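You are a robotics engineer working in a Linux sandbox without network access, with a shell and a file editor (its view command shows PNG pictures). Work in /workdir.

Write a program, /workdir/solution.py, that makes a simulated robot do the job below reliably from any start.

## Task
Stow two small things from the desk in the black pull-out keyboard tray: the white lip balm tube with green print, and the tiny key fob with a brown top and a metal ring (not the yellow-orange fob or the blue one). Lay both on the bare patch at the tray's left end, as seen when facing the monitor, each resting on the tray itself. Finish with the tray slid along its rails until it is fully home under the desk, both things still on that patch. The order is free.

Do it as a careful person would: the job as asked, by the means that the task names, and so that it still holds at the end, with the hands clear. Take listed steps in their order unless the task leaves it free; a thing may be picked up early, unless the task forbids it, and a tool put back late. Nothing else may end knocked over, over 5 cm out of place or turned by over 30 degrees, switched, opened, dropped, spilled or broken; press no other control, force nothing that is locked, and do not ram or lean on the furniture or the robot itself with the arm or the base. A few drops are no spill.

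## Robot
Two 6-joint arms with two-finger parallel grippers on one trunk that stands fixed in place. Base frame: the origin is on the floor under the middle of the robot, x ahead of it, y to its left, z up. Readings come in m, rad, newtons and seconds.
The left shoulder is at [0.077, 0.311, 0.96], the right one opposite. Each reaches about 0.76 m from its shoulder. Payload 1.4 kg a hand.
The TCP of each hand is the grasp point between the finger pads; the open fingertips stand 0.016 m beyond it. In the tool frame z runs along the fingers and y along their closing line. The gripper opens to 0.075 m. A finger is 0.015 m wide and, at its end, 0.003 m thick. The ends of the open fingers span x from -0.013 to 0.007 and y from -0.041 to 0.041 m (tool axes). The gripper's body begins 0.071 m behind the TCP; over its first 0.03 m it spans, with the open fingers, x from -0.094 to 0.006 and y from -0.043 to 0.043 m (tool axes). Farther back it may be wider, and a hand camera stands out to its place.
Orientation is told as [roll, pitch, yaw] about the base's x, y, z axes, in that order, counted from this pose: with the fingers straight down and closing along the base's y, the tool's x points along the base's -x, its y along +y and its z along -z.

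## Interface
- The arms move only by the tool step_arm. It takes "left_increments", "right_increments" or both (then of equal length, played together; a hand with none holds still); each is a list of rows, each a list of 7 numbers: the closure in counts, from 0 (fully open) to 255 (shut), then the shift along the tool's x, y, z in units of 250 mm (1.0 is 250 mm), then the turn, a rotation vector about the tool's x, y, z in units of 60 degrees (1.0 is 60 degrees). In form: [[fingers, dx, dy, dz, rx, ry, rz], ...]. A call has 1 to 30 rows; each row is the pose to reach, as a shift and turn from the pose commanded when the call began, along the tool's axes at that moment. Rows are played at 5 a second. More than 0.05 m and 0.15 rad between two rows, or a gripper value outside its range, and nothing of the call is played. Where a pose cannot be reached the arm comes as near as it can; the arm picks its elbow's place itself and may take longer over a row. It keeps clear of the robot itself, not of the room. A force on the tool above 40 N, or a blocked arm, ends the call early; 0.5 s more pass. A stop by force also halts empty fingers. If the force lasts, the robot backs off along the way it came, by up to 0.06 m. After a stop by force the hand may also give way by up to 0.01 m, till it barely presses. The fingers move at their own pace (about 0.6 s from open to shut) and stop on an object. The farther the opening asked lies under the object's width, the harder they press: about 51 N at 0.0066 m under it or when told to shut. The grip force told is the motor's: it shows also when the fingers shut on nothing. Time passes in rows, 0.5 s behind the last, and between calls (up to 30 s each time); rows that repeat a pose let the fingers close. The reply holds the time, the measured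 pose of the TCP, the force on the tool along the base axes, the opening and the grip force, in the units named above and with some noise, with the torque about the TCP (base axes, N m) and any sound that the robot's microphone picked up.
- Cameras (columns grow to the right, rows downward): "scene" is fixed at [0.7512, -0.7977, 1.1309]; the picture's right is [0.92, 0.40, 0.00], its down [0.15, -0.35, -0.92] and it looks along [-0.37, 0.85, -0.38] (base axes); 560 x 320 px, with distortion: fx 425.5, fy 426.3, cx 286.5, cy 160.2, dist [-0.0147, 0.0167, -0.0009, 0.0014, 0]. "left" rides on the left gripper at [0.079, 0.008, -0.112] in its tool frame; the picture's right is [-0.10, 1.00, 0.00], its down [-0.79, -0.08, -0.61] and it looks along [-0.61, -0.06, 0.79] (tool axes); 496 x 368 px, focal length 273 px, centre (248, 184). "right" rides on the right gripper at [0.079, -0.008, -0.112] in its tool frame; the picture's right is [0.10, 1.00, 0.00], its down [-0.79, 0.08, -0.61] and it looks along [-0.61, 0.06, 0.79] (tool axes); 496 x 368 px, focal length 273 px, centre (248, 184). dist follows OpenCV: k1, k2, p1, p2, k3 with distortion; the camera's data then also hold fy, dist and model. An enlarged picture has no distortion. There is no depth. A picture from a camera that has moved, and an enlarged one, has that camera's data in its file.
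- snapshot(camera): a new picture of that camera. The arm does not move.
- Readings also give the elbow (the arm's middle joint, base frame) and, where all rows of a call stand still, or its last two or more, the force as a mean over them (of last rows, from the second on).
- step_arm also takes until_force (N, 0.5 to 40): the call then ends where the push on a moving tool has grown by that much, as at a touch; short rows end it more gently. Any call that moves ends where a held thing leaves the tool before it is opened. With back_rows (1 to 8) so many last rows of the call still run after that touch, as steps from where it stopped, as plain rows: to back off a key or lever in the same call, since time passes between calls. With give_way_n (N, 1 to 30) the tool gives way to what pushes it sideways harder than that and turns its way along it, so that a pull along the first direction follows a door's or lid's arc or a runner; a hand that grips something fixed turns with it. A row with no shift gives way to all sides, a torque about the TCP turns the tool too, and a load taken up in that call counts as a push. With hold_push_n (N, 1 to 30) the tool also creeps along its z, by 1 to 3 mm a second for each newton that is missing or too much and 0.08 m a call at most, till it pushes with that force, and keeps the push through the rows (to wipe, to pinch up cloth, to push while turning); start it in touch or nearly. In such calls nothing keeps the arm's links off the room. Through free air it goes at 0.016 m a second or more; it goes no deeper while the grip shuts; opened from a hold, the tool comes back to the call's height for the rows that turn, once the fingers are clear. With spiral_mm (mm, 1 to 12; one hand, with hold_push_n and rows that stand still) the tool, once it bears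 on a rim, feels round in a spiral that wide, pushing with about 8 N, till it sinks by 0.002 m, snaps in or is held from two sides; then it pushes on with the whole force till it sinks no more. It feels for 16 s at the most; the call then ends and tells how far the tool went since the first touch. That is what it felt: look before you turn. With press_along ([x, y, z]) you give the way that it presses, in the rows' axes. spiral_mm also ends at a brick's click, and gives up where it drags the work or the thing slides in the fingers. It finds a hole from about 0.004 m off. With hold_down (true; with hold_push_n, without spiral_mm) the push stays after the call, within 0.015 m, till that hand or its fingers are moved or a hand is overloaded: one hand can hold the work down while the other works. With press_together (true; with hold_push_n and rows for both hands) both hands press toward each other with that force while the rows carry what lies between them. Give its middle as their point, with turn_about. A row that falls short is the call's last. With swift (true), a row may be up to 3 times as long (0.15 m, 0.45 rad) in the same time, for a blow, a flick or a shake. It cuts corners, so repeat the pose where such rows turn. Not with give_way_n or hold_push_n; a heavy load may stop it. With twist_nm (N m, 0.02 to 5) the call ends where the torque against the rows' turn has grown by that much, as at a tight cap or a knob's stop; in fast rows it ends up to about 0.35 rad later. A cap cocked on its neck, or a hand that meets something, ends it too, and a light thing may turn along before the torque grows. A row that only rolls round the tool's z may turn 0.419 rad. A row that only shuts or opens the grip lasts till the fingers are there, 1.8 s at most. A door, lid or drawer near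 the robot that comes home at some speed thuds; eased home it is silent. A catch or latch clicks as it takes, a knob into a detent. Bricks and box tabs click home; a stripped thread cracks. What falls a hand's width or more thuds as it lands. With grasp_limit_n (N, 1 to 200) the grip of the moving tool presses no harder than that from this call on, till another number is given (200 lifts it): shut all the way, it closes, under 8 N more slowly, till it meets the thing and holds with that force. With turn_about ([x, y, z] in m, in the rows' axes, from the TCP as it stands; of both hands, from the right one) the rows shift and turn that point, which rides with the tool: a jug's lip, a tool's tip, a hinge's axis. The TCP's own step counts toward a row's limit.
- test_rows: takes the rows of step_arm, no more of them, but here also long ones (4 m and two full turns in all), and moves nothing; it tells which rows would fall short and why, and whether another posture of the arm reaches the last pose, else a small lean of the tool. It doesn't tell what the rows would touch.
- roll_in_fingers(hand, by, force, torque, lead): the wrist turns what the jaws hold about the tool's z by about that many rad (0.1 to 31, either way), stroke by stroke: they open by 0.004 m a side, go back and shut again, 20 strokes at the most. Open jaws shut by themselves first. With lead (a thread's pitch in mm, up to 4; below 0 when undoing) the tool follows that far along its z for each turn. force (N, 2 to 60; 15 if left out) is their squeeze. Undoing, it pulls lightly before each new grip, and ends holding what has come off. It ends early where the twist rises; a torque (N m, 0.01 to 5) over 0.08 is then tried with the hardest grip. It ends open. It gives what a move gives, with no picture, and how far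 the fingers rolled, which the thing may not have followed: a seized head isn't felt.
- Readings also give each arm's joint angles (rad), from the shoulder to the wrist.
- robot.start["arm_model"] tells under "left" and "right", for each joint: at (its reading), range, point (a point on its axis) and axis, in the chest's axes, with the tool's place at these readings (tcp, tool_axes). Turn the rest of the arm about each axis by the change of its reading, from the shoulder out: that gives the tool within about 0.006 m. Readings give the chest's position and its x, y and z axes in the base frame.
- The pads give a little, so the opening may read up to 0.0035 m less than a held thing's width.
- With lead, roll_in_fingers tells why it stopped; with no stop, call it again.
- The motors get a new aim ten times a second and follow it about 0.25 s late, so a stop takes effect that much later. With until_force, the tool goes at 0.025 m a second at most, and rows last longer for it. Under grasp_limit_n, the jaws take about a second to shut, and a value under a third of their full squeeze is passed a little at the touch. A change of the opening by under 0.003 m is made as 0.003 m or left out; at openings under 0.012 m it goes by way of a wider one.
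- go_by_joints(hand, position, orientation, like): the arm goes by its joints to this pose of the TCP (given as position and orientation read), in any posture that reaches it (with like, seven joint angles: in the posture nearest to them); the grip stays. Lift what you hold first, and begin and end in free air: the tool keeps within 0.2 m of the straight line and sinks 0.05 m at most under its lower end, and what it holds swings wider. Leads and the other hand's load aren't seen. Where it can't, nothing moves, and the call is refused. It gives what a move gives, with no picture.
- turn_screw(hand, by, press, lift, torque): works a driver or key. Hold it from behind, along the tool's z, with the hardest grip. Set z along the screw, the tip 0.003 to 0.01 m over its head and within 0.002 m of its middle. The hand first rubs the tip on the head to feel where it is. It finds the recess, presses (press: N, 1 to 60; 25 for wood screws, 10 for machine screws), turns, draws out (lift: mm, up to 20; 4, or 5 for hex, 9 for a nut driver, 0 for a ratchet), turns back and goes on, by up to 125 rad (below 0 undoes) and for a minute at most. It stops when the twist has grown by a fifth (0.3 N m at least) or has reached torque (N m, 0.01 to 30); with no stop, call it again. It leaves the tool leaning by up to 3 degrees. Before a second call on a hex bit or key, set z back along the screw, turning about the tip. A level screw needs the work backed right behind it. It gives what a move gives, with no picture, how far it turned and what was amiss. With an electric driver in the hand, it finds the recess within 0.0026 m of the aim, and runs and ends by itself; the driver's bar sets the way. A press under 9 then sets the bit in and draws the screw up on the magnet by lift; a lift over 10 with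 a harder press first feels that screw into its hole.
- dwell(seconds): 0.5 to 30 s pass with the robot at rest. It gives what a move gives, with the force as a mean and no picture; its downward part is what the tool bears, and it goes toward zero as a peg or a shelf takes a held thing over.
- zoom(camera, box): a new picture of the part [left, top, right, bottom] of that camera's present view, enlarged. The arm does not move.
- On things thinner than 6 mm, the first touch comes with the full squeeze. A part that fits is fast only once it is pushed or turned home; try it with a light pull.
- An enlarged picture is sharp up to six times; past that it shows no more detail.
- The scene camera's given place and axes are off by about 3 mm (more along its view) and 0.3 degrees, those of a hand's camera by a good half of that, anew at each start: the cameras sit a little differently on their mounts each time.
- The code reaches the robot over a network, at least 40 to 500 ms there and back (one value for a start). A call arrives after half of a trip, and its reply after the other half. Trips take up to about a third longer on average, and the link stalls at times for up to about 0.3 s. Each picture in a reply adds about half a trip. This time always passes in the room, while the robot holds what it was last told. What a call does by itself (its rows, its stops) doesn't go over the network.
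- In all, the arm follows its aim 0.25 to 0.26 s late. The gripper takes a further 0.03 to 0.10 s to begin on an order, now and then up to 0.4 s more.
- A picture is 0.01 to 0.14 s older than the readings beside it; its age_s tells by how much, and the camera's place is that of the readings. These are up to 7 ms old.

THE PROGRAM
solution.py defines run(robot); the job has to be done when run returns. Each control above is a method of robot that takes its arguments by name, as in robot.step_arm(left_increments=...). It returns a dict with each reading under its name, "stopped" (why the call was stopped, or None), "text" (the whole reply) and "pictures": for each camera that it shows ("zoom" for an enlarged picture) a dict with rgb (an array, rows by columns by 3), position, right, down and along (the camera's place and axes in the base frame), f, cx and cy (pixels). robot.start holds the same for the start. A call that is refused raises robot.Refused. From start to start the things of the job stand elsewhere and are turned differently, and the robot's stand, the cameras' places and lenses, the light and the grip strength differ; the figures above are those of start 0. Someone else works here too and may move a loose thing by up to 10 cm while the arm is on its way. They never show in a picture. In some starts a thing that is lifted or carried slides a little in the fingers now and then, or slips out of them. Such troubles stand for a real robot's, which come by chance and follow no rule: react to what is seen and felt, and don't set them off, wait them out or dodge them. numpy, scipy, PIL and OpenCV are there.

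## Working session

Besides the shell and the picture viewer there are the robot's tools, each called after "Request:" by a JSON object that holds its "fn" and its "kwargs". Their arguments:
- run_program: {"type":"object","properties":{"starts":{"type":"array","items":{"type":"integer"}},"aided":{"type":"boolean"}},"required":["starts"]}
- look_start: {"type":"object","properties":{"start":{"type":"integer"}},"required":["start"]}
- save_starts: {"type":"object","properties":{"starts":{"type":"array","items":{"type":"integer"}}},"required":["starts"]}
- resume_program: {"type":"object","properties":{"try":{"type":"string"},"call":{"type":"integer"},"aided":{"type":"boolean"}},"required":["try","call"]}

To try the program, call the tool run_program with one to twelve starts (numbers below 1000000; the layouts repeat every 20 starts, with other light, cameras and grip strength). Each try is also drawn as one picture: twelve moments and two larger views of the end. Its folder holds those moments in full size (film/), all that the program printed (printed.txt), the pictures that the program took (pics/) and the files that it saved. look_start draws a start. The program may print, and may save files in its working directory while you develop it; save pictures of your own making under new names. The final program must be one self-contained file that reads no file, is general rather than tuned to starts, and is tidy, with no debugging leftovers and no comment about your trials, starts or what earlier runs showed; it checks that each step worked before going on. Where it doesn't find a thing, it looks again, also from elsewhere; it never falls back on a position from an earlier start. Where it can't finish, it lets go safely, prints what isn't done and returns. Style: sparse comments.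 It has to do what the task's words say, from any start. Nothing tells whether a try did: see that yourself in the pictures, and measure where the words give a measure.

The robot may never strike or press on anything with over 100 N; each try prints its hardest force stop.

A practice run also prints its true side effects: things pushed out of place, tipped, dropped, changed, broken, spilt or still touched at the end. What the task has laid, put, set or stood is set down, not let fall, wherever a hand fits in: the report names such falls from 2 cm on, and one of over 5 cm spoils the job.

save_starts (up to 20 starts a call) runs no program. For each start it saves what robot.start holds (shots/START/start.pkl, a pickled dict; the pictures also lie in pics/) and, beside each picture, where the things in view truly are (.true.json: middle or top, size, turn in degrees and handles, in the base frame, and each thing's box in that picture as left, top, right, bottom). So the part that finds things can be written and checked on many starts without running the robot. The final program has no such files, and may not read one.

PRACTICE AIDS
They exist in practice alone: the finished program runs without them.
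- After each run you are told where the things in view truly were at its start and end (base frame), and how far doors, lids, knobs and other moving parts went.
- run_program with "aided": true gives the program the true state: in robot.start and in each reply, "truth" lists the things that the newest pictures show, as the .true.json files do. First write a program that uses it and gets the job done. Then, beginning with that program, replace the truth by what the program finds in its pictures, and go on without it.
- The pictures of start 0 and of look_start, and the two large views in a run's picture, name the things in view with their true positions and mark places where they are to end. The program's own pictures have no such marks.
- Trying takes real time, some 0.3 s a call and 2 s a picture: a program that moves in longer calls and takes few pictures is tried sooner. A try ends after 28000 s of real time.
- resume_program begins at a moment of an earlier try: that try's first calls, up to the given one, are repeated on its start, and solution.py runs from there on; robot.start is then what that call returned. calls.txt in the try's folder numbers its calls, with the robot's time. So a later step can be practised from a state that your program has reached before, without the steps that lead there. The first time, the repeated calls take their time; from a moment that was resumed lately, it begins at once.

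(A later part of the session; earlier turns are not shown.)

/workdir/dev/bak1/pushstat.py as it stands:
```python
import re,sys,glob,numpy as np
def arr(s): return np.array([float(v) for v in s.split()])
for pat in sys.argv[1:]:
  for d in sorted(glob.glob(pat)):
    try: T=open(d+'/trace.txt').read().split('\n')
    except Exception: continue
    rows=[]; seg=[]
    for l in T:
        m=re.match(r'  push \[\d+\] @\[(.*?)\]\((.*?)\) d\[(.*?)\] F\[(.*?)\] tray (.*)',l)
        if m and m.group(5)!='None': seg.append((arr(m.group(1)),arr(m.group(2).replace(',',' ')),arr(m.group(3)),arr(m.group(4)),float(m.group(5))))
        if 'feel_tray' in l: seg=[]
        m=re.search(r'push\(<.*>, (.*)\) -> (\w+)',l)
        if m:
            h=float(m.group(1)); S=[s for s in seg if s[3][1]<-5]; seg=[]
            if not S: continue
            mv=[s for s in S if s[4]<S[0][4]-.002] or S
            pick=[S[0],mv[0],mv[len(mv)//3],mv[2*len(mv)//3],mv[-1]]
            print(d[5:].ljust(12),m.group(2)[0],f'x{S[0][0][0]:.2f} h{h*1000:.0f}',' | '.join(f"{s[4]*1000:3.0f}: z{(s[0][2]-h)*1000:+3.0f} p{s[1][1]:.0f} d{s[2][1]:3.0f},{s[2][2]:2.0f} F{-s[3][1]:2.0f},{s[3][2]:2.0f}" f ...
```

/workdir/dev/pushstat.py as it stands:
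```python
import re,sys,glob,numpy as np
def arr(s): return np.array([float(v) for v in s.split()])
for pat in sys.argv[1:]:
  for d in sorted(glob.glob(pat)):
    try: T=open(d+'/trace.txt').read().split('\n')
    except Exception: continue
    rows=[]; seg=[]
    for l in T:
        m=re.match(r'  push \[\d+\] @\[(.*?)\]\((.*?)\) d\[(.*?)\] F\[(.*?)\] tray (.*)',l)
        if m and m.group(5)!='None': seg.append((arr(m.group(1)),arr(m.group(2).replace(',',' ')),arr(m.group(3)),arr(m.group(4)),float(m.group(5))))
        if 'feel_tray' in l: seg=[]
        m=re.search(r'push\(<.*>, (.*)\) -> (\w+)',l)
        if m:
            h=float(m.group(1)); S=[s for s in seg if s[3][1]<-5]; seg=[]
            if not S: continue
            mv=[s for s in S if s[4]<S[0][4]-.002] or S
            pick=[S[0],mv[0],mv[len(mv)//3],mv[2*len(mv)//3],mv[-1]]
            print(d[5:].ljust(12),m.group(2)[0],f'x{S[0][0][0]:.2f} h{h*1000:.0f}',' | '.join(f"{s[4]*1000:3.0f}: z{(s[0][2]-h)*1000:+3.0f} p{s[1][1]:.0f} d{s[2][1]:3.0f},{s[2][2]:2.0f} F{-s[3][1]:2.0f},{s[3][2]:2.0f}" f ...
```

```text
truly, at the start (base frame, m): lip balm middle [0.467, 0.099, 0.715], turned -45.0 degrees; keyboard tray top [0.487, -0.119, 0.568], turned -45.0 degrees; brown key fob middle [0.429, 0.144, 0.712], turned -171.0 degrees; keyboard tray middle [0.714, -0.284, 0.558], slid to 0.24 (shut 0.0, open 0.24); brown key fob's button middle [0.419, 0.132, 0.72], slid to -0.0 (shut 0.0, open 0.004); lip balm cap middle [0.448, 0.079, 0.715], turned -45.0 degrees; microphone boom swivel middle [0.514, 0.441, 0.977], turned to -0.0 degrees (shut 0.0, open 60.0); microphone boom wing knob middle [0.494, 0.462, 0.979], turned to 0.0 degrees (shut 0.0, open 90.0); microphone boom middle [0.542, 0.457, 1.003],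 turned to -0.0 degrees (shut 0.0, open 35.0); left clamp knob middle [0.513, 0.021, 0.637], turned to 0.0 degrees (shut 0.0, open 90.0); white remote control middle [0.659, 0.161, 0.715], turned 72.0 degrees; microphone stand middle [0.536, 0.456, 0.834], turned -45.0 degrees
truly, at the end (base frame, m): lip balm middle [0.625, 0.045, 0.576], turned -50.0 degrees; keyboard tray top [0.656, 0.051, 0.568], turned -45.0 degrees; brown key fob middle [0.643, 0.006, 0.573], turned -171.0 degrees; keyboard tray middle [0.883, -0.114, 0.558], slid to -0.0 (shut 0.0, open 0.24); left clamp knob middle [0.513, 0.021, 0.637], turned to 0.0 degrees (shut 0.0, open 90.0); left ctrl key middle [0.666, -0.048, 0.593], slid to -0.0 (shut 0.0, open 0.004); system key middle [0.683, -0.064, 0.593], slid to -0.0 (shut 0.0, open 0.004); brown key fob's button middle [0.633, -0.006, 0.581], slid to -0.0 (shut 0.0, open 0.004); left Alt key middle [0.7, -0.081, 0.593], slid to -0.0 (shut 0.0, open 0.004); lip balm cap middle [0.605, 0.027, 0.576], turned -50.0 degrees; left shift key middle [0.687, -0.041, 0.594], slid to -0.0 (shut 0.0, open 0.004); Z key middle [0.708, -0.063, 0.594], slid to -0.0 (shut 0.0, open 0.004); X key middle [0.722, -0.076, 0.594], slid to -0.0 (shut 0.0, open 0.004); C key middle [0.735, -0.09, 0.594], slid to -0.0 (shut 0.0, open 0.004); caps lock key middle [0.697, -0.024, 0.595], slid to -0.0 (shut 0.0, open 0.004); space key middle [0.75, -0.132, 0.593], slid to -0.0 (shut 0.0, open 0.004)
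truly, parts that move: keyboard tray slides from 0 (shut) to 240 (open) mm: 240 at the start, -0 to 240 on the way, -0 at the end; brown key fob's button slides from 0 (shut) to 4 (open) mm: -0 at the start, -0 to -0 on the way, -0 at the end; microphone boom swivel turns from 0 (shut) to 60 (open) degrees: -0 at the start, -0 to -0 on the way, -0 at the end; microphone boom wing knob turns from 0 (shut) to 90 (open) degrees: 0 at the start, 0 to 0 on the way, 0 at the end; microphone boom turns from 0 (shut) to 35 (open) degrees: -0 at the start, -0 to -0 on the way, -0 at the end; left clamp knob turns from 0 (shut) to 90 (open) degrees: 0 at the start, 0 to 0 on the way, 0 at the end; left ctrl key slides from 0 (shut) to 4 (open) mm: -0 at the start, -0 to -0 on the way, -0 at the end; left shift key slides from 0 (shut) to 4 (open) mm: -0 at the start, -0 to -0 on the way, -0 at the end
fault None
[113 t156.8] undisturbed() -> False
Done: the key fob and the lip balm lie on the patch, and the tray is home.
true origin in final frame [-0.0142  0.0222  0.568 ]

start 4006: the program ran to its end; ended at 271 s after 156 calls; force stops 0; side effects: none; picture: runs/044_start4006/film.png
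truly, at the start (base frame, m): lip balm middle [0.432, 0.134, 0.715], turned -45.0 degrees; keyboard tray top [0.451, -0.083, 0.568], turned -45.0 degrees; brown key fob middle [0.392, 0.162, 0.712], turned 147.0 degrees; keyboard tray middle [0.678, -0.249, 0.558], slid to 0.24 (shut 0.0, open 0.24); brown key fob's button middle [0.377, 0.16, 0.72], slid to -0.0 (shut 0.0, open 0.004); lip balm cap middle [0.413, 0.115, 0.715], turned -45.0 degrees; white remote's on button middle [0.573, 0.213, 0.723], slid to -0.0 (shut 0.0, open 0.001); white remote's cooler button middle [0.588, 0.199, 0.723], slid to -0.0 (shut 0.0, open 0.001); microphone boom swivel middle [0.479, 0.477, 0.977], turned to -0.0 degrees (shut 0.0, open 60.0); left clamp knob middle [0.477, 0.056, 0.637], turned to 0.0 degrees (shut 0.0, open 90.0); microphone boom wing knob middle [0.459, 0.497, 0.979], turned to 0.0 degrees (shut 0.0, open 90.0); white remote control middle [0.624, 0.196, 0.715], turned 72.0 degrees; left ctrl key middle [0.461, -0.182, 0.593], slid to -0.0 (shut 0.0, open 0.004); left shift key middle [0.482, -0.175, 0.594], slid to -0.0 (shut 0.0, open 0.004); caps lock key middle [0.492, -0.158, 0.595], slid to -0.0 (shut 0.0, open 0.004); microphone boom middle [0.506, 0.492, 1.003], turned to -0.0 degrees (shut 0.0, open 35.0)
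truly, at the end (base frame, m): lip balm middle [0.58, 0.084, 0.576], turned -43.0 degrees; keyboard tray top [0.621, 0.086, 0.568], turned -45.0 degrees; brown key fob middle [0.595, 0.046, 0.573], turned 40.0 degrees; keyboard tray middle [0.848, -0.079, 0.558], slid to -0.0 (shut 0.0, open 0.24); left Alt key middle [0.664, -0.046, 0.593], slid to -0.0 (shut 0.0, open 0.004); system key middle [0.648, -0.029, 0.593], slid to -0.0 (shut 0.0, open 0.004); left ctrl key middle [0.631, -0.012, 0.593], slid to -0.0 (shut 0.0, open 0.004); space key middle [0.715, -0.097, 0.593], slid to -0.0 (shut 0.0, open 0.004); Z key middle [0.673, -0.028, 0.594], slid to -0.0 (shut 0.0, open 0.004); X key middle [0.686, -0.041, 0.594], slid to -0.0 (shut 0.0, open 0.004); left shift key middle [0.651, -0.006, 0.594], slid to -0.0 (shut 0.0, open 0.004); C key middle [0.7, -0.055, 0.594], slid to -0.0 (shut 0.0, open 0.004); V key middle [0.713, -0.068, 0.594], slid to -0.0 (shut 0.0, open 0.004); B key middle [0.726, -0.082, 0.594], slid to -0.0 (shut 0.0, open 0.004); left clamp knob middle [0.477, 0.056, 0.637], turned to 0.0 degrees (shut 0.0, open 90.0); N key middle [0.74, -0.095, 0.594], slid to -0.0 (shut 0.0, open 0.004)
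truly, parts that move: keyboard tray slides from 0 (shut) to 240 (open) mm: 240 at the start, -0 to 240 on the way, -0 at the end; brown key fob's button slides from 0 (shut) to 4 (open) mm: -0 at the start, -0 to -0 on the way, -0 at the end; white remote's on button slides from 0 (shut) to 1 (open) mm: -0 at the start, -0 to -0 on the way, -0 at the end; white remote's cooler button slides from 0 (shut) to 1 (open) mm: -0 at the start, -0 to -0 on the way, -0 at the end; microphone boom swivel turns from 0 (shut) to 60 (open) degrees: -0 at the start, -0 to -0 on the way, -0 at the end; left clamp knob turns from 0 (shut) to 90 (open) degrees: 0 at the start, 0 to 0 on the way, 0 at the end; microphone boom wing knob turns from 0 (shut) to 90 (open) degrees: 0 at the start, 0 to 0 on the way, 0 at the end; left ctrl key slides from 0 (shut) to 4 (open) mm: -0 at the start, -0 to -0 on the way, -0 at the end
fault None
   !! 152 ['heard: thud']
Done: the key fob and the lip balm lie on the patch, and the tray is home.
true origin in final frame [ 0.0059 -0.0014  0.568 ]

start 4009: the program ran to its end; ended at 266 s after 175 calls; force stops 1, the hardest at 40 N; side effects: none; picture: runs/044_start4009/film.png
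truly, at the start (base frame, m): lip balm middle [0.432, 0.205, 0.715], turned -45.0 degrees; keyboard tray top [0.451, -0.012, 0.568], turned -45.0 degrees; brown key fob middle [0.391, 0.272, 0.712], turned -61.0 degrees; keyboard tray middle [0.678, -0.178, 0.558], slid to 0.24 (shut 0.0, open 0.24); microphone boom wing knob middle [0.458, 0.568, 0.979], turned to 0.0 degrees (shut 0.0, open 90.0); microphone boom swivel middle [0.479, 0.548, 0.977], turned to -0.0 degrees (shut 0.0, open 60.0); microphone boom middle [0.506, 0.563, 1.003], turned to -0.0 degrees (shut 0.0, open 35.0); lip balm cap middle [0.413, 0.186, 0.715], turned -45.0 degrees; microphone stand middle [0.501, 0.562, 0.834], turned -45.0 degrees; brown key fob's button middle [0.406, 0.267, 0.72], slid to -0.0 (shut 0.0, open 0.004); microphone lead loop middle [0.59, 0.706, 0.995]; left clamp knob middle [0.477, 0.127, 0.637], turned to 0.0 degrees (shut 0.0, open 90.0); left ctrl key middle [0.462, -0.111, 0.593], slid to -0.0 (shut 0.0, open 0.004); left shift key middle [0.482, -0.104, 0.594], slid to -0.0 (shut 0.0, open 0.004); caps lock key middle [0.492, -0.088, 0.595], slid to -0.0 (shut 0.0, open 0.004); system key middle [0.478, -0.128, 0.593], slid to -0.0 (shut 0.0, open 0.004)
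truly, at the end (base frame, m): lip balm middle [0.587, 0.156, 0.576], turned -45.0 degrees; keyboard tray top [0.621, 0.157, 0.568], turned -45.0 degrees; brown key fob middle [0.597, 0.121, 0.573], turned -155.0 degrees; keyboard tray middle [0.848, -0.008, 0.558], slid to -0.0 (shut 0.0, open 0.24); left clamp knob middle [0.477, 0.127, 0.637], turned to 0.0 degrees (shut 0.0, open 90.0); left ctrl key middle [0.631, 0.059, 0.593], slid to -0.0 (shut 0.0, open 0.004); brown key fob's button middle [0.59, 0.106, 0.581], slid to -0.0 (shut 0.0, open 0.004); system key middle [0.648, 0.042, 0.593], slid to -0.0 (shut 0.0, open 0.004); left Alt key middle [0.664, 0.025, 0.593], slid to -0.0 (shut 0.0, open 0.004); lip balm cap middle [0.568, 0.137, 0.576], turned -45.0 degrees; left shift key middle [0.651, 0.065, 0.594], slid to -0.0 (shut 0.0, open 0.004); Z key middle [0.673, 0.043, 0.594], slid to -0.0 (shut 0.0, open 0.004); X key middle [0.686, 0.03, 0.594], slid to -0.0 (shut 0.0, open 0.004); caps lock key middle [0.661, 0.082, 0.595], slid to -0.0 (shut 0.0, open 0.004); C key middle [0.7, 0.016, 0.594], slid to -0.0 (shut 0.0, open 0.004); A key middle [0.68, 0.064, 0.595], slid to -0.0 (shut 0.0, open 0.004)
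truly, parts that move: keyboard tray slides from 0 (shut) to 240 (open) mm: 240 at the start, -0 to 240 on the way, -0 at the end; microphone boom wing knob turns from 0 (shut) to 90 (open) degrees: 0 at the start, 0 to 0 on the way, 0 at the end; microphone boom swivel turns from 0 (shut) to 60 (open) degrees: -0 at the start, -0 to -0 on the way, -0 at the end; microphone boom turns from 0 (shut) to 35 (open) degrees: -0 at the start, -0 to -0 on the way, -0 at the end; brown key fob's button slides from 0 (shut) to 4 (open) mm: -0 at the start, -0 to -0 on the way, -0 at the end; left clamp knob turns from 0 (shut) to 90 (open) degrees: 0 at the start, 0 to 0 on the way, 0 at the end; left ctrl key slides from 0 (shut) to 4 (open) mm: -0 at the start, -0 to -0 on the way, -0 at the end; left shift key slides from 0 (shut) to 4 (open) mm: -0 at the start, -0 to -0 on the way, -0 at the end
fault None
   !! 173 ['stopped in row 6 (right hand): the force on the tool passed its limit at 40 N (the readings are fr
Done: the key fob and the lip balm lie on the patch, and the tray is home.
true origin in final frame [0.0076 0.0036 0.568 ]

start 4010: the program ran to its end; ended at 286 s after 159 calls; force stops 0; side effects: none; picture: runs/044_start4010/film.png
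truly, at the start (base frame, m): lip balm middle [0.396, 0.17, 0.715], turned -45.0 degrees; keyboard tray top [0.416, -0.048, 0.568], turned -45.0 degrees; brown key fob middle [0.436, 0.284, 0.712], turned 82.0 degrees; keyboard tray middle [0.643, -0.213, 0.558], slid to 0.24 (shut 0.0, open 0.24); lip balm cap middle [0.378, 0.15, 0.715], turned -45.0 degrees; brown key fob's button middle [0.428, 0.297, 0.72], slid to -0.0 (shut 0.0, open 0.004); white remote's on button middle [0.538, 0.248, 0.723], slid to -0.0 (shut 0.0, open 0.001); microphone boom swivel middle [0.443, 0.512, 0.977], turned to -0.0 degrees (shut 0.0, open 60.0); white remote's warmer button middle [0.558, 0.251, 0.723], slid to -0.0 (shut 0.0, open 0.001); microphone boom middle [0.471, 0.528, 1.003], turned to -0.0 degrees (shut 0.0, open 35.0); white remote control middle [0.588, 0.232, 0.715], turned 72.0 degrees; left clamp knob middle [0.442, 0.091, 0.637], turned to 0.0 degrees (shut 0.0, open 90.0); left ctrl key middle [0.426, -0.146, 0.593], slid to -0.0 (shut 0.0, open 0.004); microphone stand middle [0.465, 0.527, 0.834], turned -45.0 degrees; left shift key middle [0.446, -0.14, 0.594], slid to -0.0 (shut 0.0, open 0.004); caps lock key middle [0.457, -0.123, 0.595], slid to -0.0 (shut 0.0, open 0.004)
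truly, at the end (base frame, m): lip balm middle [0.552, 0.123, 0.576], turned -47.0 degrees; keyboard tray top [0.586, 0.122, 0.568], turned -45.0 degrees; brown key fob middle [0.561, 0.079, 0.573], turned 35.0 degrees; keyboard tray middle [0.813, -0.043, 0.558], slid to 0.0 (shut 0.0, open 0.24); left Alt key middle [0.629, -0.01, 0.593], slid to -0.0 (shut 0.0, open 0.004); space key middle [0.679, -0.061, 0.593], slid to -0.0 (shut 0.0, open 0.004); system key middle [0.612, 0.006, 0.593], slid to -0.0 (shut 0.0, open 0.004); left ctrl key middle [0.596, 0.023, 0.593], slid to -0.0 (shut 0.0, open 0.004); C key middle [0.664, -0.019, 0.594], slid to -0.0 (shut 0.0, open 0.004); X key middle [0.651, -0.005, 0.594], slid to -0.0 (shut 0.0, open 0.004); V key middle [0.678, -0.032, 0.594], slid to -0.0 (shut 0.0, open 0.004); Z key middle [0.638, 0.008, 0.594], slid to -0.0 (shut 0.0, open 0.004); B key middle [0.691, -0.046, 0.594], slid to -0.0 (shut 0.0, open 0.004); N key middle [0.704, -0.059, 0.594], slid to -0.0 (shut 0.0, open 0.004); right Alt key middle [0.729, -0.112, 0.593], slid to -0.0 (shut 0.0, open 0.004); left shift key middle [0.616, 0.03, 0.594], slid to -0.0 (shut 0.0, open 0.004)
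truly, parts that move: keyboard tray slides from 0 (shut) to 240 (open) mm: 240 at the start, -0 to 240 on the way, 0 at the end; brown key fob's button slides from 0 (shut) to 4 (open) mm: -0 at the start, -0 to -0 on the way, -0 at the end; white remote's on button slides from 0 (shut) to 1 (open) mm: -0 at the start, -0 to -0 on the way, -0 at the end; microphone boom swivel turns from 0 (shut) to 60 (open) degrees: -0 at the start, -0 to -0 on the way, -0 at the end; white remote's warmer button slides from 0 (shut) to 1 (open) mm: -0 at the start, -0 to -0 on the way, -0 at the end; microphone boom turns from 0 (shut) to 35 (open) degrees: -0 at the start, -0 to -0 on the way, -0 at the end; left clamp knob turns from 0 (shut) to 90 (open) degrees: 0 at the start, 0 to 0 on the way, 0 at the end; left ctrl key slides from 0 (shut) to 4 (open) mm: -0 at the start, -0 to -0 on the way, -0 at the end
fault None
Done: the key fob and the lip balm lie on the patch, and the tray is home.
true origin in final frame [ 0.0098 -0.0089  0.568 ]

start 4011: the program ran to its end; ended at 289 s after 180 calls; force stops 0; side effects: none; picture: runs/044_start4011/film.png
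truly, at the start (base frame, m): lip balm middle [0.432, 0.205, 0.715], turned -45.0 degrees; keyboard tray top [0.451, -0.012, 0.568], turned -45.0 degrees; brown key fob middle [0.414, 0.402, 0.712], turned -111.0 degrees; keyboard tray middle [0.678, -0.178, 0.558], slid to 0.24 (shut 0.0, open 0.24); lip balm cap middle [0.413, 0.186, 0.715], turned -45.0 degrees; brown key fob's button middle [0.419, 0.387, 0.72], slid to -0.0 (shut 0.0, open 0.004); white remote's on button middle [0.573, 0.284, 0.723], slid to -0.0 (shut 0.0, open 0.001); white remote's cooler button middle [0.588, 0.27, 0.723], slid to -0.0 (shut 0.0, open 0.001); white remote's warmer button middle [0.593, 0.286, 0.723], slid to -0.0 (shut 0.0, open 0.001); left clamp knob middle [0.477, 0.127, 0.637], turned to 0.0 degrees (shut 0.0, open 90.0); white remote control middle [0.624, 0.267, 0.715], turned 72.0 degrees; microphone boom middle [0.506, 0.563, 1.003], turned to -0.0 degrees (shut 0.0, open 35.0); microphone stand middle [0.501, 0.562, 0.834], turned -45.0 degrees; left speaker grille middle [0.697, 0.43, 0.849], turned -44.0 degrees; left ctrl key middle [0.462, -0.111, 0.593], slid to -0.0 (shut 0.0, open 0.004); left shift key middle [0.482, -0.104, 0.594], slid to -0.0 (shut 0.0, open 0.004)
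truly, at the end (base frame, m): lip balm middle [0.576, 0.149, 0.576], turned -48.0 degrees; keyboard tray top [0.621, 0.157, 0.568], turned -45.0 degrees; brown key fob middle [0.612, 0.13, 0.573], turned -166.0 degrees; keyboard tray middle [0.848, -0.008, 0.558], slid to -0.0 (shut 0.0, open 0.24); system key middle [0.647, 0.042, 0.593], slid to -0.0 (shut 0.0, open 0.004); left Alt key middle [0.664, 0.025, 0.593], slid to -0.0 (shut 0.0, open 0.004); left ctrl key middle [0.631, 0.058, 0.593], slid to -0.0 (shut 0.0, open 0.004); space key middle [0.714, -0.026, 0.593], slid to -0.0 (shut 0.0, open 0.004); left shift key middle [0.651, 0.065, 0.594], slid to -0.0 (shut 0.0, open 0.004); Z key middle [0.673, 0.043, 0.594], slid to -0.0 (shut 0.0, open 0.004); left clamp knob middle [0.477, 0.127, 0.637], turned to 0.0 degrees (shut 0.0, open 90.0); X key middle [0.686, 0.03, 0.594], slid to -0.0 (shut 0.0, open 0.004); C key middle [0.699, 0.016, 0.594], slid to -0.0 (shut 0.0, open 0.004); lip balm cap middle [0.556, 0.131, 0.576], turned -48.0 degrees; V key middle [0.713, 0.003, 0.594], slid to -0.0 (shut 0.0, open 0.004); brown key fob's button middle [0.603, 0.117, 0.581], slid to -0.0 (shut 0.0, open 0.004)
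truly, parts that move: keyboard tray slides from 0 (shut) to 240 (open) mm: 240 at the start, -0 to 240 on the way, -0 at the end; brown key fob's button slides from 0 (shut) to 4 (open) mm: -0 at the start, -0 to -0 on the way, -0 at the end; white remote's on button slides from 0 (shut) to 1 (open) mm: -0 at the start, -0 to -0 on the way, -0 at the end; white remote's cooler button slides from 0 (shut) to 1 (open) mm: -0 at the start, -0 to -0 on the way, -0 at the end; white remote's warmer button slides from 0 (shut) to 1 (open) mm: -0 at the start, -0 to -0 on the way, -0 at the end; left clamp knob turns from 0 (shut) to 90 (open) degrees: 0 at the start, 0 to 0 on the way, 0 at the end; microphone boom turns from 0 (shut) to 35 (open) degrees: -0 at the start, -0 to -0 on the way, -0 at the end; left ctrl key slides from 0 (shut) to 4 (open) mm: -0 at the start, -0 to -0 on the way, -0 at the end
fault None
[162 t252.8] push(<function Job.plan_push.<locals>.<lambda> at 0x7fd0cbb534c0>, 0.5678839612843068) -> False
Done: the key fob and the lip balm lie on the patch, and the tray is home.
true origin in final frame [-0.0017  0.0116  0.568 ]

start 4012: the program ran to its end; ended at 254 s after 166 calls; force stops 0; side effects: none; picture: runs/044_start4012/film.png
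truly, at the start (base frame, m): lip balm middle [0.361, 0.134, 0.715], turned -45.0 degrees; keyboard tray top [0.381, -0.083, 0.568], turned -45.0 degrees; brown key fob middle [0.367, 0.346, 0.712], turned -133.0 degrees; keyboard tray middle [0.608, -0.249, 0.558], slid to 0.24 (shut 0.0, open 0.24); lip balm cap middle [0.342, 0.115, 0.715], turned -45.0 degrees; white remote's on button middle [0.503, 0.213, 0.723], slid to -0.0 (shut 0.0, open 0.001); brown key fob's button middle [0.367, 0.33, 0.72], slid to -0.0 (shut 0.0, open 0.004); white remote's cooler button middle [0.517, 0.199, 0.723], slid to -0.0 (shut 0.0, open 0.001); white remote's warmer button middle [0.523, 0.215, 0.723], slid to -0.0 (shut 0.0, open 0.001); white remote's mode button middle [0.537, 0.202, 0.723], slid to -0.0 (shut 0.0, open 0.001); white remote control middle [0.553, 0.196, 0.715], turned 72.0 degrees; left clamp knob middle [0.407, 0.056, 0.637], turned to 0.0 degrees (shut 0.0, open 90.0); microphone boom middle [0.436, 0.492, 1.003], turned to -0.0 degrees (shut 0.0, open 35.0); left speaker grille middle [0.626, 0.359, 0.849], turned -44.0 degrees; microphone stand middle [0.43, 0.491, 0.834], turned -45.0 degrees; left speaker middle [0.687, 0.421, 0.836], turned -44.0 degrees
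truly, at the end (base frame, m): lip balm middle [0.513, 0.085, 0.576], turned -47.0 degrees; keyboard tray top [0.55, 0.086, 0.568], turned -45.0 degrees; brown key fob middle [0.542, 0.06, 0.573], turned -173.0 degrees; keyboard tray middle [0.777, -0.079, 0.558], slid to -0.0 (shut 0.0, open 0.24); space key middle [0.644, -0.097, 0.593], slid to -0.0 (shut 0.0, open 0.004); right Alt key middle [0.694, -0.147, 0.593], slid to -0.0 (shut 0.0, open 0.004); Fn key middle [0.71, -0.164, 0.593], slid to -0.0 (shut 0.0, open 0.004); left Alt key middle [0.594, -0.046, 0.593], slid to -0.0 (shut 0.0, open 0.004); N key middle [0.669, -0.095, 0.594], slid to -0.0 (shut 0.0, open 0.004); M key middle [0.682, -0.109, 0.594], slid to -0.0 (shut 0.0, open 0.004); B key middle [0.655, -0.082, 0.594], slid to -0.0 (shut 0.0, open 0.004); menu key middle [0.727, -0.181, 0.593], slid to -0.0 (shut 0.0, open 0.004); comma key middle [0.696, -0.122, 0.594], slid to -0.0 (shut 0.0, open 0.004); V key middle [0.642, -0.068, 0.594], slid to -0.0 (shut 0.0, open 0.004); full stop key middle [0.709, -0.136, 0.594], slid to -0.0 (shut 0.0, open 0.004); C key middle [0.629, -0.055, 0.594], slid to -0.0 (shut 0.0, open 0.004)
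truly, parts that move: keyboard tray slides from 0 (shut) to 240 (open) mm: 240 at the start, -0 to 240 on the way, -0 at the end; white remote's on button slides from 0 (shut) to 1 (open) mm: -0 at the start, -0 to -0 on the way, -0 at the end; brown key fob's button slides from 0 (shut) to 4 (open) mm: -0 at the start, -0 to -0 on the way, -0 at the end; white remote's cooler button slides from 0 (shut) to 1 (open) mm: -0 at the start, -0 to -0 on the way, -0 at the end; white remote's warmer button slides from 0 (shut) to 1 (open) mm: -0 at the start, -0 to -0 on the way, -0 at the end; white remote's mode button slides from 0 (shut) to 1 (open) mm: -0 at the start, -0 to -0 on the way, -0 at the end; left clamp knob turns from 0 (shut) to 90 (open) degrees: 0 at the start, 0 to 0 on the way, 0 at the end; microphone boom turns from 0 (shut) to 35 (open) degrees: -0 at the start, -0 to -0 on the way, -0 at the end
fault None
Done: the key fob and the lip balm lie on the patch, and the tray is home.
true origin in final frame [0.0008 0.008  0.568 ]

start 4014: the program ran to its end; ended at 256 s after 155 calls; force stops 0; side effects: none; picture: runs/044_start4014/film.png
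truly, at the start (base frame, m): lip balm middle [0.467, 0.099, 0.715], turned -45.0 degrees; keyboard tray top [0.487, -0.119, 0.568], turned -45.0 degrees; brown key fob middle [0.416, 0.157, 0.712], turned -26.0 degrees; keyboard tray middle [0.714, -0.284, 0.558], slid to 0.24 (shut 0.0, open 0.24); microphone boom wing knob middle [0.494, 0.462, 0.979], turned to 0.0 degrees (shut 0.0, open 90.0); microphone boom swivel middle [0.514, 0.441, 0.977], turned to -0.0 degrees (shut 0.0, open 60.0); microphone boom middle [0.542, 0.457, 1.003], turned to -0.0 degrees (shut 0.0, open 35.0); microphone stand middle [0.536, 0.456, 0.834], turned -45.0 degrees; lip balm cap middle [0.448, 0.079, 0.715], turned -45.0 degrees; microphone middle [0.696, 0.598, 1.02], turned to -0.0 degrees (shut 0.0, open 30.0); left ctrl key middle [0.497, -0.217, 0.593], slid to -0.0 (shut 0.0, open 0.004); left shift key middle [0.517, -0.211, 0.594], slid to -0.0 (shut 0.0, open 0.004); caps lock key middle [0.527, -0.194, 0.595], slid to -0.0 (shut 0.0, open 0.004); system key middle [0.514, -0.234, 0.593], slid to -0.0 (shut 0.0, open 0.004); Tab key middle [0.539, -0.179, 0.597], slid to -0.0 (shut 0.0, open 0.004); left clamp knob middle [0.513, 0.021, 0.637], turned to 0.0 degrees (shut 0.0, open 90.0)
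truly, at the end (base frame, m): lip balm middle [0.616, 0.047, 0.576], turned 125.0 degrees; keyboard tray top [0.656, 0.051, 0.568], turned -45.0 degrees; brown key fob middle [0.637, 0.016, 0.573], turned -169.0 degrees; keyboard tray middle [0.883, -0.114, 0.558], slid to 0.0 (shut 0.0, open 0.24); left ctrl key middle [0.666, -0.048, 0.593], slid to -0.0 (shut 0.0, open 0.004); system key middle [0.683, -0.064, 0.593], slid to -0.0 (shut 0.0, open 0.004); left clamp knob middle [0.513, 0.021, 0.637], turned to 0.0 degrees (shut 0.0, open 90.0); left Alt key middle [0.7, -0.081, 0.593], slid to -0.0 (shut 0.0, open 0.004); brown key fob's button middle [0.627, 0.004, 0.581], slid to -0.0 (shut 0.0, open 0.004); left shift key middle [0.687, -0.041, 0.594], slid to -0.0 (shut 0.0, open 0.004); lip balm cap middle [0.593, 0.032, 0.576], turned 125.0 degrees; Z key middle [0.708, -0.063, 0.594], slid to -0.0 (shut 0.0, open 0.004); X key middle [0.722, -0.076, 0.594], slid to -0.0 (shut 0.0, open 0.004); space key middle [0.75, -0.132, 0.593], slid to -0.0 (shut 0.0, open 0.004); C key middle [0.735, -0.09, 0.594], slid to -0.0 (shut 0.0, open 0.004); caps lock key middle [0.697, -0.024, 0.595], slid to -0.0 (shut 0.0, open 0.004)
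truly, parts that move: keyboard tray slides from 0 (shut) to 240 (open) mm: 240 at the start, -0 to 240 on the way, 0 at the end; microphone boom wing knob turns from 0 (shut) to 90 (open) degrees: 0 at the start, 0 to 0 on the way, 0 at the end; microphone boom swivel turns from 0 (shut) to 60 (open) degrees: -0 at the start, -0 to -0 on the way, -0 at the end; microphone boom turns from 0 (shut) to 35 (open) degrees: -0 at the start, -0 to -0 on the way, -0 at the end; microphone turns from 0 (shut) to 30 (open) degrees: -0 at the start, -0 to -0 on the way, -0 at the end; left ctrl key slides from 0 (shut) to 4 (open) mm: -0 at the start, -0 to -0 on the way, -0 at the end; left shift key slides from 0 (shut) to 4 (open) mm: -0 at the start, -0 to -0 on the way, -0 at the end; caps lock key slides from 0 (shut) to 4 (open) mm: -0 at the start, -0 to -0 on the way, -0 at the end
fault None
   !! 151 ['heard: thud']
Done: the key fob and the lip balm lie on the patch, and the tray is home.
true origin in final frame [0.0036 0.0008 0.568 ]

start 4015: the program ran to its end; ended at 230 s after 157 calls; force stops 1, the hardest at 40 N; side effects: none; picture: runs/044_start4015/film.png
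truly, at the start (base frame, m): lip balm middle [0.432, 0.134, 0.715], turned -45.0 degrees; keyboard tray top [0.451, -0.083, 0.568], turned -45.0 degrees; brown key fob middle [0.462, 0.284, 0.712], turned -168.0 degrees; keyboard tray middle [0.678, -0.249, 0.558], slid to 0.24 (shut 0.0, open 0.24); lip balm cap middle [0.413, 0.115, 0.715], turned -45.0 degrees; brown key fob's button middle [0.453, 0.271, 0.72], slid to -0.0 (shut 0.0, open 0.004); left clamp knob middle [0.477, 0.056, 0.637], turned to 0.0 degrees (shut 0.0, open 90.0); left ctrl key middle [0.462, -0.182, 0.593], slid to -0.0 (shut 0.0, open 0.004); caps lock key middle [0.492, -0.158, 0.595], slid to -0.0 (shut 0.0, open 0.004); left shift key middle [0.482, -0.175, 0.594], slid to -0.0 (shut 0.0, open 0.004); Tab key middle [0.504, -0.143, 0.597], slid to -0.0 (shut 0.0, open 0.004); microphone boom swivel middle [0.479, 0.477, 0.977], turned to -0.0 degrees (shut 0.0, open 60.0); tick key middle [0.514, -0.126, 0.598], slid to -0.0 (shut 0.0, open 0.004); system key middle [0.478, -0.199, 0.593], slid to -0.0 (shut 0.0, open 0.004); white remote control middle [0.624, 0.197, 0.715], turned 72.0 degrees; escape key middle [0.531, -0.109, 0.6], slid to -0.0 (shut 0.0, open 0.004)
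truly, at the end (base frame, m): lip balm middle [0.573, 0.084, 0.576], turned -51.0 degrees; keyboard tray top [0.621, 0.087, 0.568], turned -45.0 degrees; brown key fob middle [0.596, 0.041, 0.573], turned 31.0 degrees; keyboard tray middle [0.848, -0.079, 0.558], slid to -0.0 (shut 0.0, open 0.24); left Alt key middle [0.665, -0.046, 0.593], slid to -0.0 (shut 0.0, open 0.004); system key middle [0.648, -0.029, 0.593], slid to -0.0 (shut 0.0, open 0.004); left ctrl key middle [0.631, -0.012, 0.593], slid to -0.0 (shut 0.0, open 0.004); space key middle [0.715, -0.096, 0.593], slid to -0.0 (shut 0.0, open 0.004); X key middle [0.686, -0.041, 0.594], slid to -0.0 (shut 0.0, open 0.004); Z key middle [0.673, -0.027, 0.594], slid to -0.0 (shut 0.0, open 0.004); C key middle [0.7, -0.054, 0.594], slid to -0.0 (shut 0.0, open 0.004); left shift key middle [0.651, -0.005, 0.594], slid to -0.0 (shut 0.0, open 0.004); V key middle [0.713, -0.068, 0.594], slid to -0.0 (shut 0.0, open 0.004); B key middle [0.726, -0.081, 0.594], slid to -0.0 (shut 0.0, open 0.004); N key middle [0.74, -0.095, 0.594], slid to -0.0 (shut 0.0, open 0.004); right Alt key middle [0.765, -0.147, 0.593], slid to -0.0 (shut 0.0, open 0.004)
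truly, parts that move: keyboard tray slides from 0 (shut) to 240 (open) mm: 240 at the start, -0 to 240 on the way, -0 at the end; brown key fob's button slides from 0 (shut) to 4 (open) mm: -0 at the start, -0 to -0 on the way, -0 at the end; left clamp knob turns from 0 (shut) to 90 (open) degrees: 0 at the start, 0 to 0 on the way, 0 at the end; left ctrl key slides from 0 (shut) to 4 (open) mm: -0 at the start, -0 to -0 on the way, -0 at the end; caps lock key slides from 0 (shut) to 4 (open) mm: -0 at the start, -0 to -0 on the way, -0 at the end; left shift key slides from 0 (shut) to 4 (open) mm: -0 at the start, -0 to -0 on the way, -0 at the end; Tab key slides from 0 (shut) to 4 (open) mm: -0 at the start, -0 to -0 on the way, -0 at the end; microphone boom swivel turns from 0 (shut) to 60 (open) degrees: -0 at the start, -0 to -0 on the way, -0 at the end
fault None
   !! 154 ['heard: thud']
   !! 155 ['stopped in row 5 (right hand): the force on the tool passed its limit at 40 N (the readings are fr
Done: the key fob and the lip balm lie on the patch, and the tray is home.
true origin in final frame [0.0006 0.0053 0.568 ]

start 4018: the program ran to its end; ended at 242 s after 150 calls; force stops 0; side effects: none; picture: runs/044_start4018/film.png
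truly, at the start (base frame, m): lip balm middle [0.432, 0.134, 0.715], turned -45.0 degrees; keyboard tray top [0.451, -0.083, 0.568], turned -45.0 degrees; brown key fob middle [0.339, 0.251, 0.712], turned 44.0 degrees; keyboard tray middle [0.678, -0.249, 0.558], slid to 0.24 (shut 0.0, open 0.24); brown key fob's button middle [0.34, 0.267, 0.72], slid to -0.0 (shut 0.0, open 0.004); lip balm cap middle [0.413, 0.115, 0.715], turned -45.0 degrees; microphone boom swivel middle [0.479, 0.477, 0.977], turned to -0.0 degrees (shut 0.0, open 60.0); microphone boom wing knob middle [0.458, 0.497, 0.979], turned to 0.0 degrees (shut 0.0, open 90.0); left clamp knob middle [0.477, 0.056, 0.637], turned to 0.0 degrees (shut 0.0, open 90.0); microphone boom middle [0.506, 0.492, 1.003], turned to -0.0 degrees (shut 0.0, open 35.0); left ctrl key middle [0.462, -0.182, 0.593], slid to -0.0 (shut 0.0, open 0.004); caps lock key middle [0.492, -0.158, 0.595], slid to -0.0 (shut 0.0, open 0.004); left shift key middle [0.482, -0.175, 0.594], slid to -0.0 (shut 0.0, open 0.004); Tab key middle [0.504, -0.143, 0.597], slid to -0.0 (shut 0.0, open 0.004); tick key middle [0.514, -0.126, 0.598], slid to -0.0 (shut 0.0, open 0.004); system key middle [0.478, -0.199, 0.593], slid to -0.0 (shut 0.0, open 0.004)
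truly, at the end (base frame, m): lip balm middle [0.579, 0.083, 0.576], turned -47.0 degrees; keyboard tray top [0.621, 0.087, 0.568], turned -45.0 degrees; brown key fob middle [0.6, 0.036, 0.573], turned 36.0 degrees; keyboard tray middle [0.848, -0.079, 0.558], slid to -0.0 (shut 0.0, open 0.24); system key middle [0.648, -0.029, 0.593], slid to -0.0 (shut 0.0, open 0.004); left Alt key middle [0.665, -0.046, 0.593], slid to -0.0 (shut 0.0, open 0.004); left ctrl key middle [0.631, -0.012, 0.593], slid to -0.0 (shut 0.0, open 0.004); space key middle [0.715, -0.096, 0.593], slid to -0.0 (shut 0.0, open 0.004); Z key middle [0.673, -0.027, 0.594], slid to -0.0 (shut 0.0, open 0.004); left shift key middle [0.651, -0.005, 0.594], slid to -0.0 (shut 0.0, open 0.004); X key middle [0.686, -0.041, 0.594], slid to -0.0 (shut 0.0, open 0.004); C key middle [0.7, -0.054, 0.594], slid to -0.0 (shut 0.0, open 0.004); V key middle [0.713, -0.068, 0.594], slid to -0.0 (shut 0.0, open 0.004); left clamp knob middle [0.477, 0.056, 0.637], turned to 0.0 degrees (shut 0.0, open 90.0); B key middle [0.726, -0.081, 0.594], slid to -0.0 (shut 0.0, open 0.004); lip balm cap middle [0.56, 0.065, 0.576], turned -47.0 degrees
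truly, parts that move: keyboard tray slides from 0 (shut) to 240 (open) mm: 240 at the start, -0 to 240 on the way, -0 at the end; brown key fob's button slides from 0 (shut) to 4 (open) mm: -0 at the start, -0 to -0 on the way, -0 at the end; microphone boom swivel turns from 0 (shut) to 60 (open) degrees: -0 at the start, -0 to -0 on the way, -0 at the end; microphone boom wing knob turns from 0 (shut) to 90 (open) degrees: 0 at the start, 0 to 0 on the way, 0 at the end; left clamp knob turns from 0 (shut) to 90 (open) degrees: 0 at the start, 0 to 0 on the way, 0 at the end; microphone boom turns from 0 (shut) to 35 (open) degrees: -0 at the start, -0 to -0 on the way, -0 at the end; left ctrl key slides from 0 (shut) to 4 (open) mm: -0 at the start, -0 to -0 on the way, -0 at the end; caps lock key slides from 0 (shut) to 4 (open) mm: -0 at the start, -0 to -0 on the way, -0 at the end
fault None
   !! 146 ['heard: thud']
Done: the key fob and the lip balm lie on the patch, and the tray is home.
true origin in final frame [-0.0005  0.0042  0.568 ]
```

```bash
cd /workdir/dev; python3 pushstat.py '../runs/044*' | cut -c1-220
```

```text
ns/044_start4000 T x0.02 h566 240: z +2 p48 d 12, 1 F 8, 6 | 235: z +3 p44 d 29,10 F13, 8 | 155: z +2 p54 d 25,10 F13,15 |  17: z +2 p78 d  9,-1 F13,10 |  -0: z +2 p83 d 16, 1 F24,19
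ns/044_start4001 T x0.04 h566 240: z +3 p56 d  6,-5 F 7, 8 | 234: z +4 p52 d 34,11 F18,14 | 114: z +5 p65 d 20, 7 F17,15 |  13: z +6 p83 d 10,-5 F18,13 |  -0: z +6 p84 d 14,-4 F28,16
ns/044_start4002 T x0.20 h564 240: z +1 p63 d  5,-3 F 8, 9 | 235: z +2 p63 d 16, 3 F10, 5 | 103: z +4 p74 d 12,-0 F12,10 |  15: z +5 p85 d  8,-6 F12, 9 |  -0: z +5 p86 d 13,-5 F17,12
ns/044_start4005 T x0.06 h556 240: z +1 p59 d  6,-3 F 6, 6 | 238: z +1 p58 d 15, 2 F11, 6 | 136: z -1 p64 d 22,14 F13,11 |  22: z -4 p79 d 20,18 F 9, 3 |  -0: z -5 p82 d 24,21 F20,12
ns/044_start4006 T x0.12 h558 240: z +2 p60 d  7,-3 F 6, 7 | 238: z +2 p59 d 16, 2 F12, 7 | 116: z -0 p67 d 25,14 F13,11 |  18: z -3 p82 d 22,17 F14, 9 |  -0: z -3 p82 d 27,19 F23,13
ns/044_start4009 T x0.08 h547 240: z +2 p50 d  6,-5 F 9,12 | 234: z +4 p46 d 35,11 F18,14 | 104: z -0 p60 d 26,16 F18,14 |  18: z -5 p76 d 22,22 F21,13 |  -0: z -5 p79 d  0, 0 F 6, 6
ns/044_start4010 T x0.16 h572 240: z +2 p55 d  9,-1 F 8,10 | 237: z +3 p54 d 22, 5 F14,11 | 154: z +4 p60 d 22, 7 F14,14 |  14: z +6 p85 d  9,-7 F13,10 |  -0: z +6 p87 d 16,-5 F23,14
ns/044_start4011 F x0.08 h568 240: z -4 p51 d 15, 4 F 7, 6 | 237: z-11 p41 d 68,42 F16, 6 | 176: z-12 p46 d 66,45 F16,12 |  91: z-12 p60 d 43,39 F18,15 |  51: z-19 p72 d 38,47 F14, 5
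ns/044_start4011 T x0.09 h572  49: z +1 p82 d 13, 2 F17,15 |  41: z +2 p81 d 16, 4 F15, 8 |   9: z +2 p85 d 13, 2 F17,11 |  -0: z +2 p85 d 13, 2 F20,14 |  -0: z +2 p86 d 19, 4 F26,14
ns/044_start4012 T x0.20 h573 240: z +2 p59 d  8,-1 F 7, 5 | 237: z +2 p58 d 15, 1 F10, 7 | 133: z +4 p67 d 14, 2 F11,10 |  16: z -2 p80 d 20,15 F12, 4 |  -0: z -3 p82 d 27,20 F18, 9
ns/044_start4014 T x0.08 h567 240: z +2 p60 d  5,-3 F 6, 6 | 237: z +2 p59 d 19, 5 F14, 7 | 128: z +2 p67 d 21, 9 F15,11 |  16: z +2 p84 d 14, 3 F16,10 |  -0: z +2 p85 d 18, 4 F21,10
ns/044_start4015 T x0.12 h566 240: z +3 p60 d  7,-4 F 6,10 | 237: z +4 p56 d 37,12 F21,13 | 126: z +3 p66 d 32,12 F21,13 |  22: z +3 p83 d 26,11 F18, 8 |  -0: z +3 p83 d 25,11 F24,15
ns/044_start4018 T x0.12 h569 240: z +1 p56 d  8,-2 F 7, 6 | 238: z +3 p53 d 33,10 F18,12 | 100: z +4 p69 d 20, 4 F18,14 |  13: z +6 p87 d 12,-7 F21,16 |  -0: z +6 p87 d 16,-7 F24,12
```

```bash
cd /workdir; cat dev/build.sh; dev/build.sh final; wc -l solution.py; awk 'length>120' solution.py | wc -l; grep -n -i -E "log\(|debug|truth|aided|open\(|imwrite|\.save|start [0-9]|TODO" solution.py | head -20; python3 -m py_compile solution.py && cp solution.py dev/final_v5.py; diff dev/final_v4.py solution.py
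```

```text
#!/bin/bash
cd /workdir/dev
if [ "$1" = final ]; then cat p0_head.py p1_furniture.py p2_things.py p3_arm.py p4_job.py > ../solution.py
else cat p0_head.py p1_furniture.py p2_things.py p3_arm.py p4_job.py wrap.py > ../solution.py; fi
python -m py_compile ../solution.py && wc -l ../solution.py
cat p0_head.py p1_furniture.py p2_things.py p3_arm.py p4_job.py > /tmp/cursol.py
1193 ../solution.py
1193 solution.py
0
348:        shade = np.log(crop.rgb[..., 0] + 20)
602,603c602,603
<             origin, axes = self.command
<             trailing = origin - self.measured()[0]
---
>             (origin, axes), (position, actual) = self.command, self.measured()
>             lag, twist = origin - position, axes @ actual.T
608,609c608,609
<                 position, axes = self.measured()
<                 self.command = position if self.reply["stopped"] else position + trailing, axes
---
>                 position, actual = self.measured()
>                 self.command = (position, actual) if self.reply["stopped"] else (position + lag, twist @ actual)
1085c1085
<             share = np.clip((y - TRAY_FRONT) / (TRAY_TRAVEL - 0.02), 0, 1)
---
>             share = np.interp(y - TRAY_FRONT, [-0.05, 0.0, 0.16, TRAY_TRAVEL - 0.02], [-0.2, 0.0, 0.58, 1.0])
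1092,1094c1092,1095
<             room = np.min([self.right.clearance(*pose(*options, y, TRAY_TOP), stretch=True, room=fixed) for y in ys], 0)
<             best = np.argmax(np.minimum(room, 0.035) - 0.02 * np.abs(options[0] - 0.08) + 1e-4 * options[1])
<             if room[best] > 0.008:
---
>             rooms = [self.right.clearance(*pose(*options, y, TRAY_TOP), stretch=True, room=fixed) for y in ys]
>             rooms = np.minimum(rooms, 0.028)
>             best = np.argmax(rooms.min(0) + rooms.mean(0) - 0.02 * np.abs(options[0] - 0.08) + 1e-4 * options[1])
>             if rooms[:, best].min() > 0.008:
1154,1158c1155,1163
<         height, pose = self.feel_tray(), self.plan_push()
<         ready = pose(BEFORE_EDGE, height)
<         if not (arm.move(drawn(ready, 0.04)) and arm.move(ready, 0.06) and arm.settle(ready)):
<             raise Trouble("the right hand didn't get before the tray")
<         return pose, height
---
>         height = self.feel_tray()
>         for _ in range(3):
>             pose = self.plan_push()
>             ready = pose(BEFORE_EDGE, height)
>             if arm.move(drawn(ready, 0.04)) and arm.move(ready, 0.06) and arm.settle(ready):
>                 return pose, height
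>             arm.chain.low[4] += 0.08  # the wrist may stop short of its range: leave it more play
>             arm.lift(0.04)
>         raise Trouble("the right hand didn't get before the tray")
```

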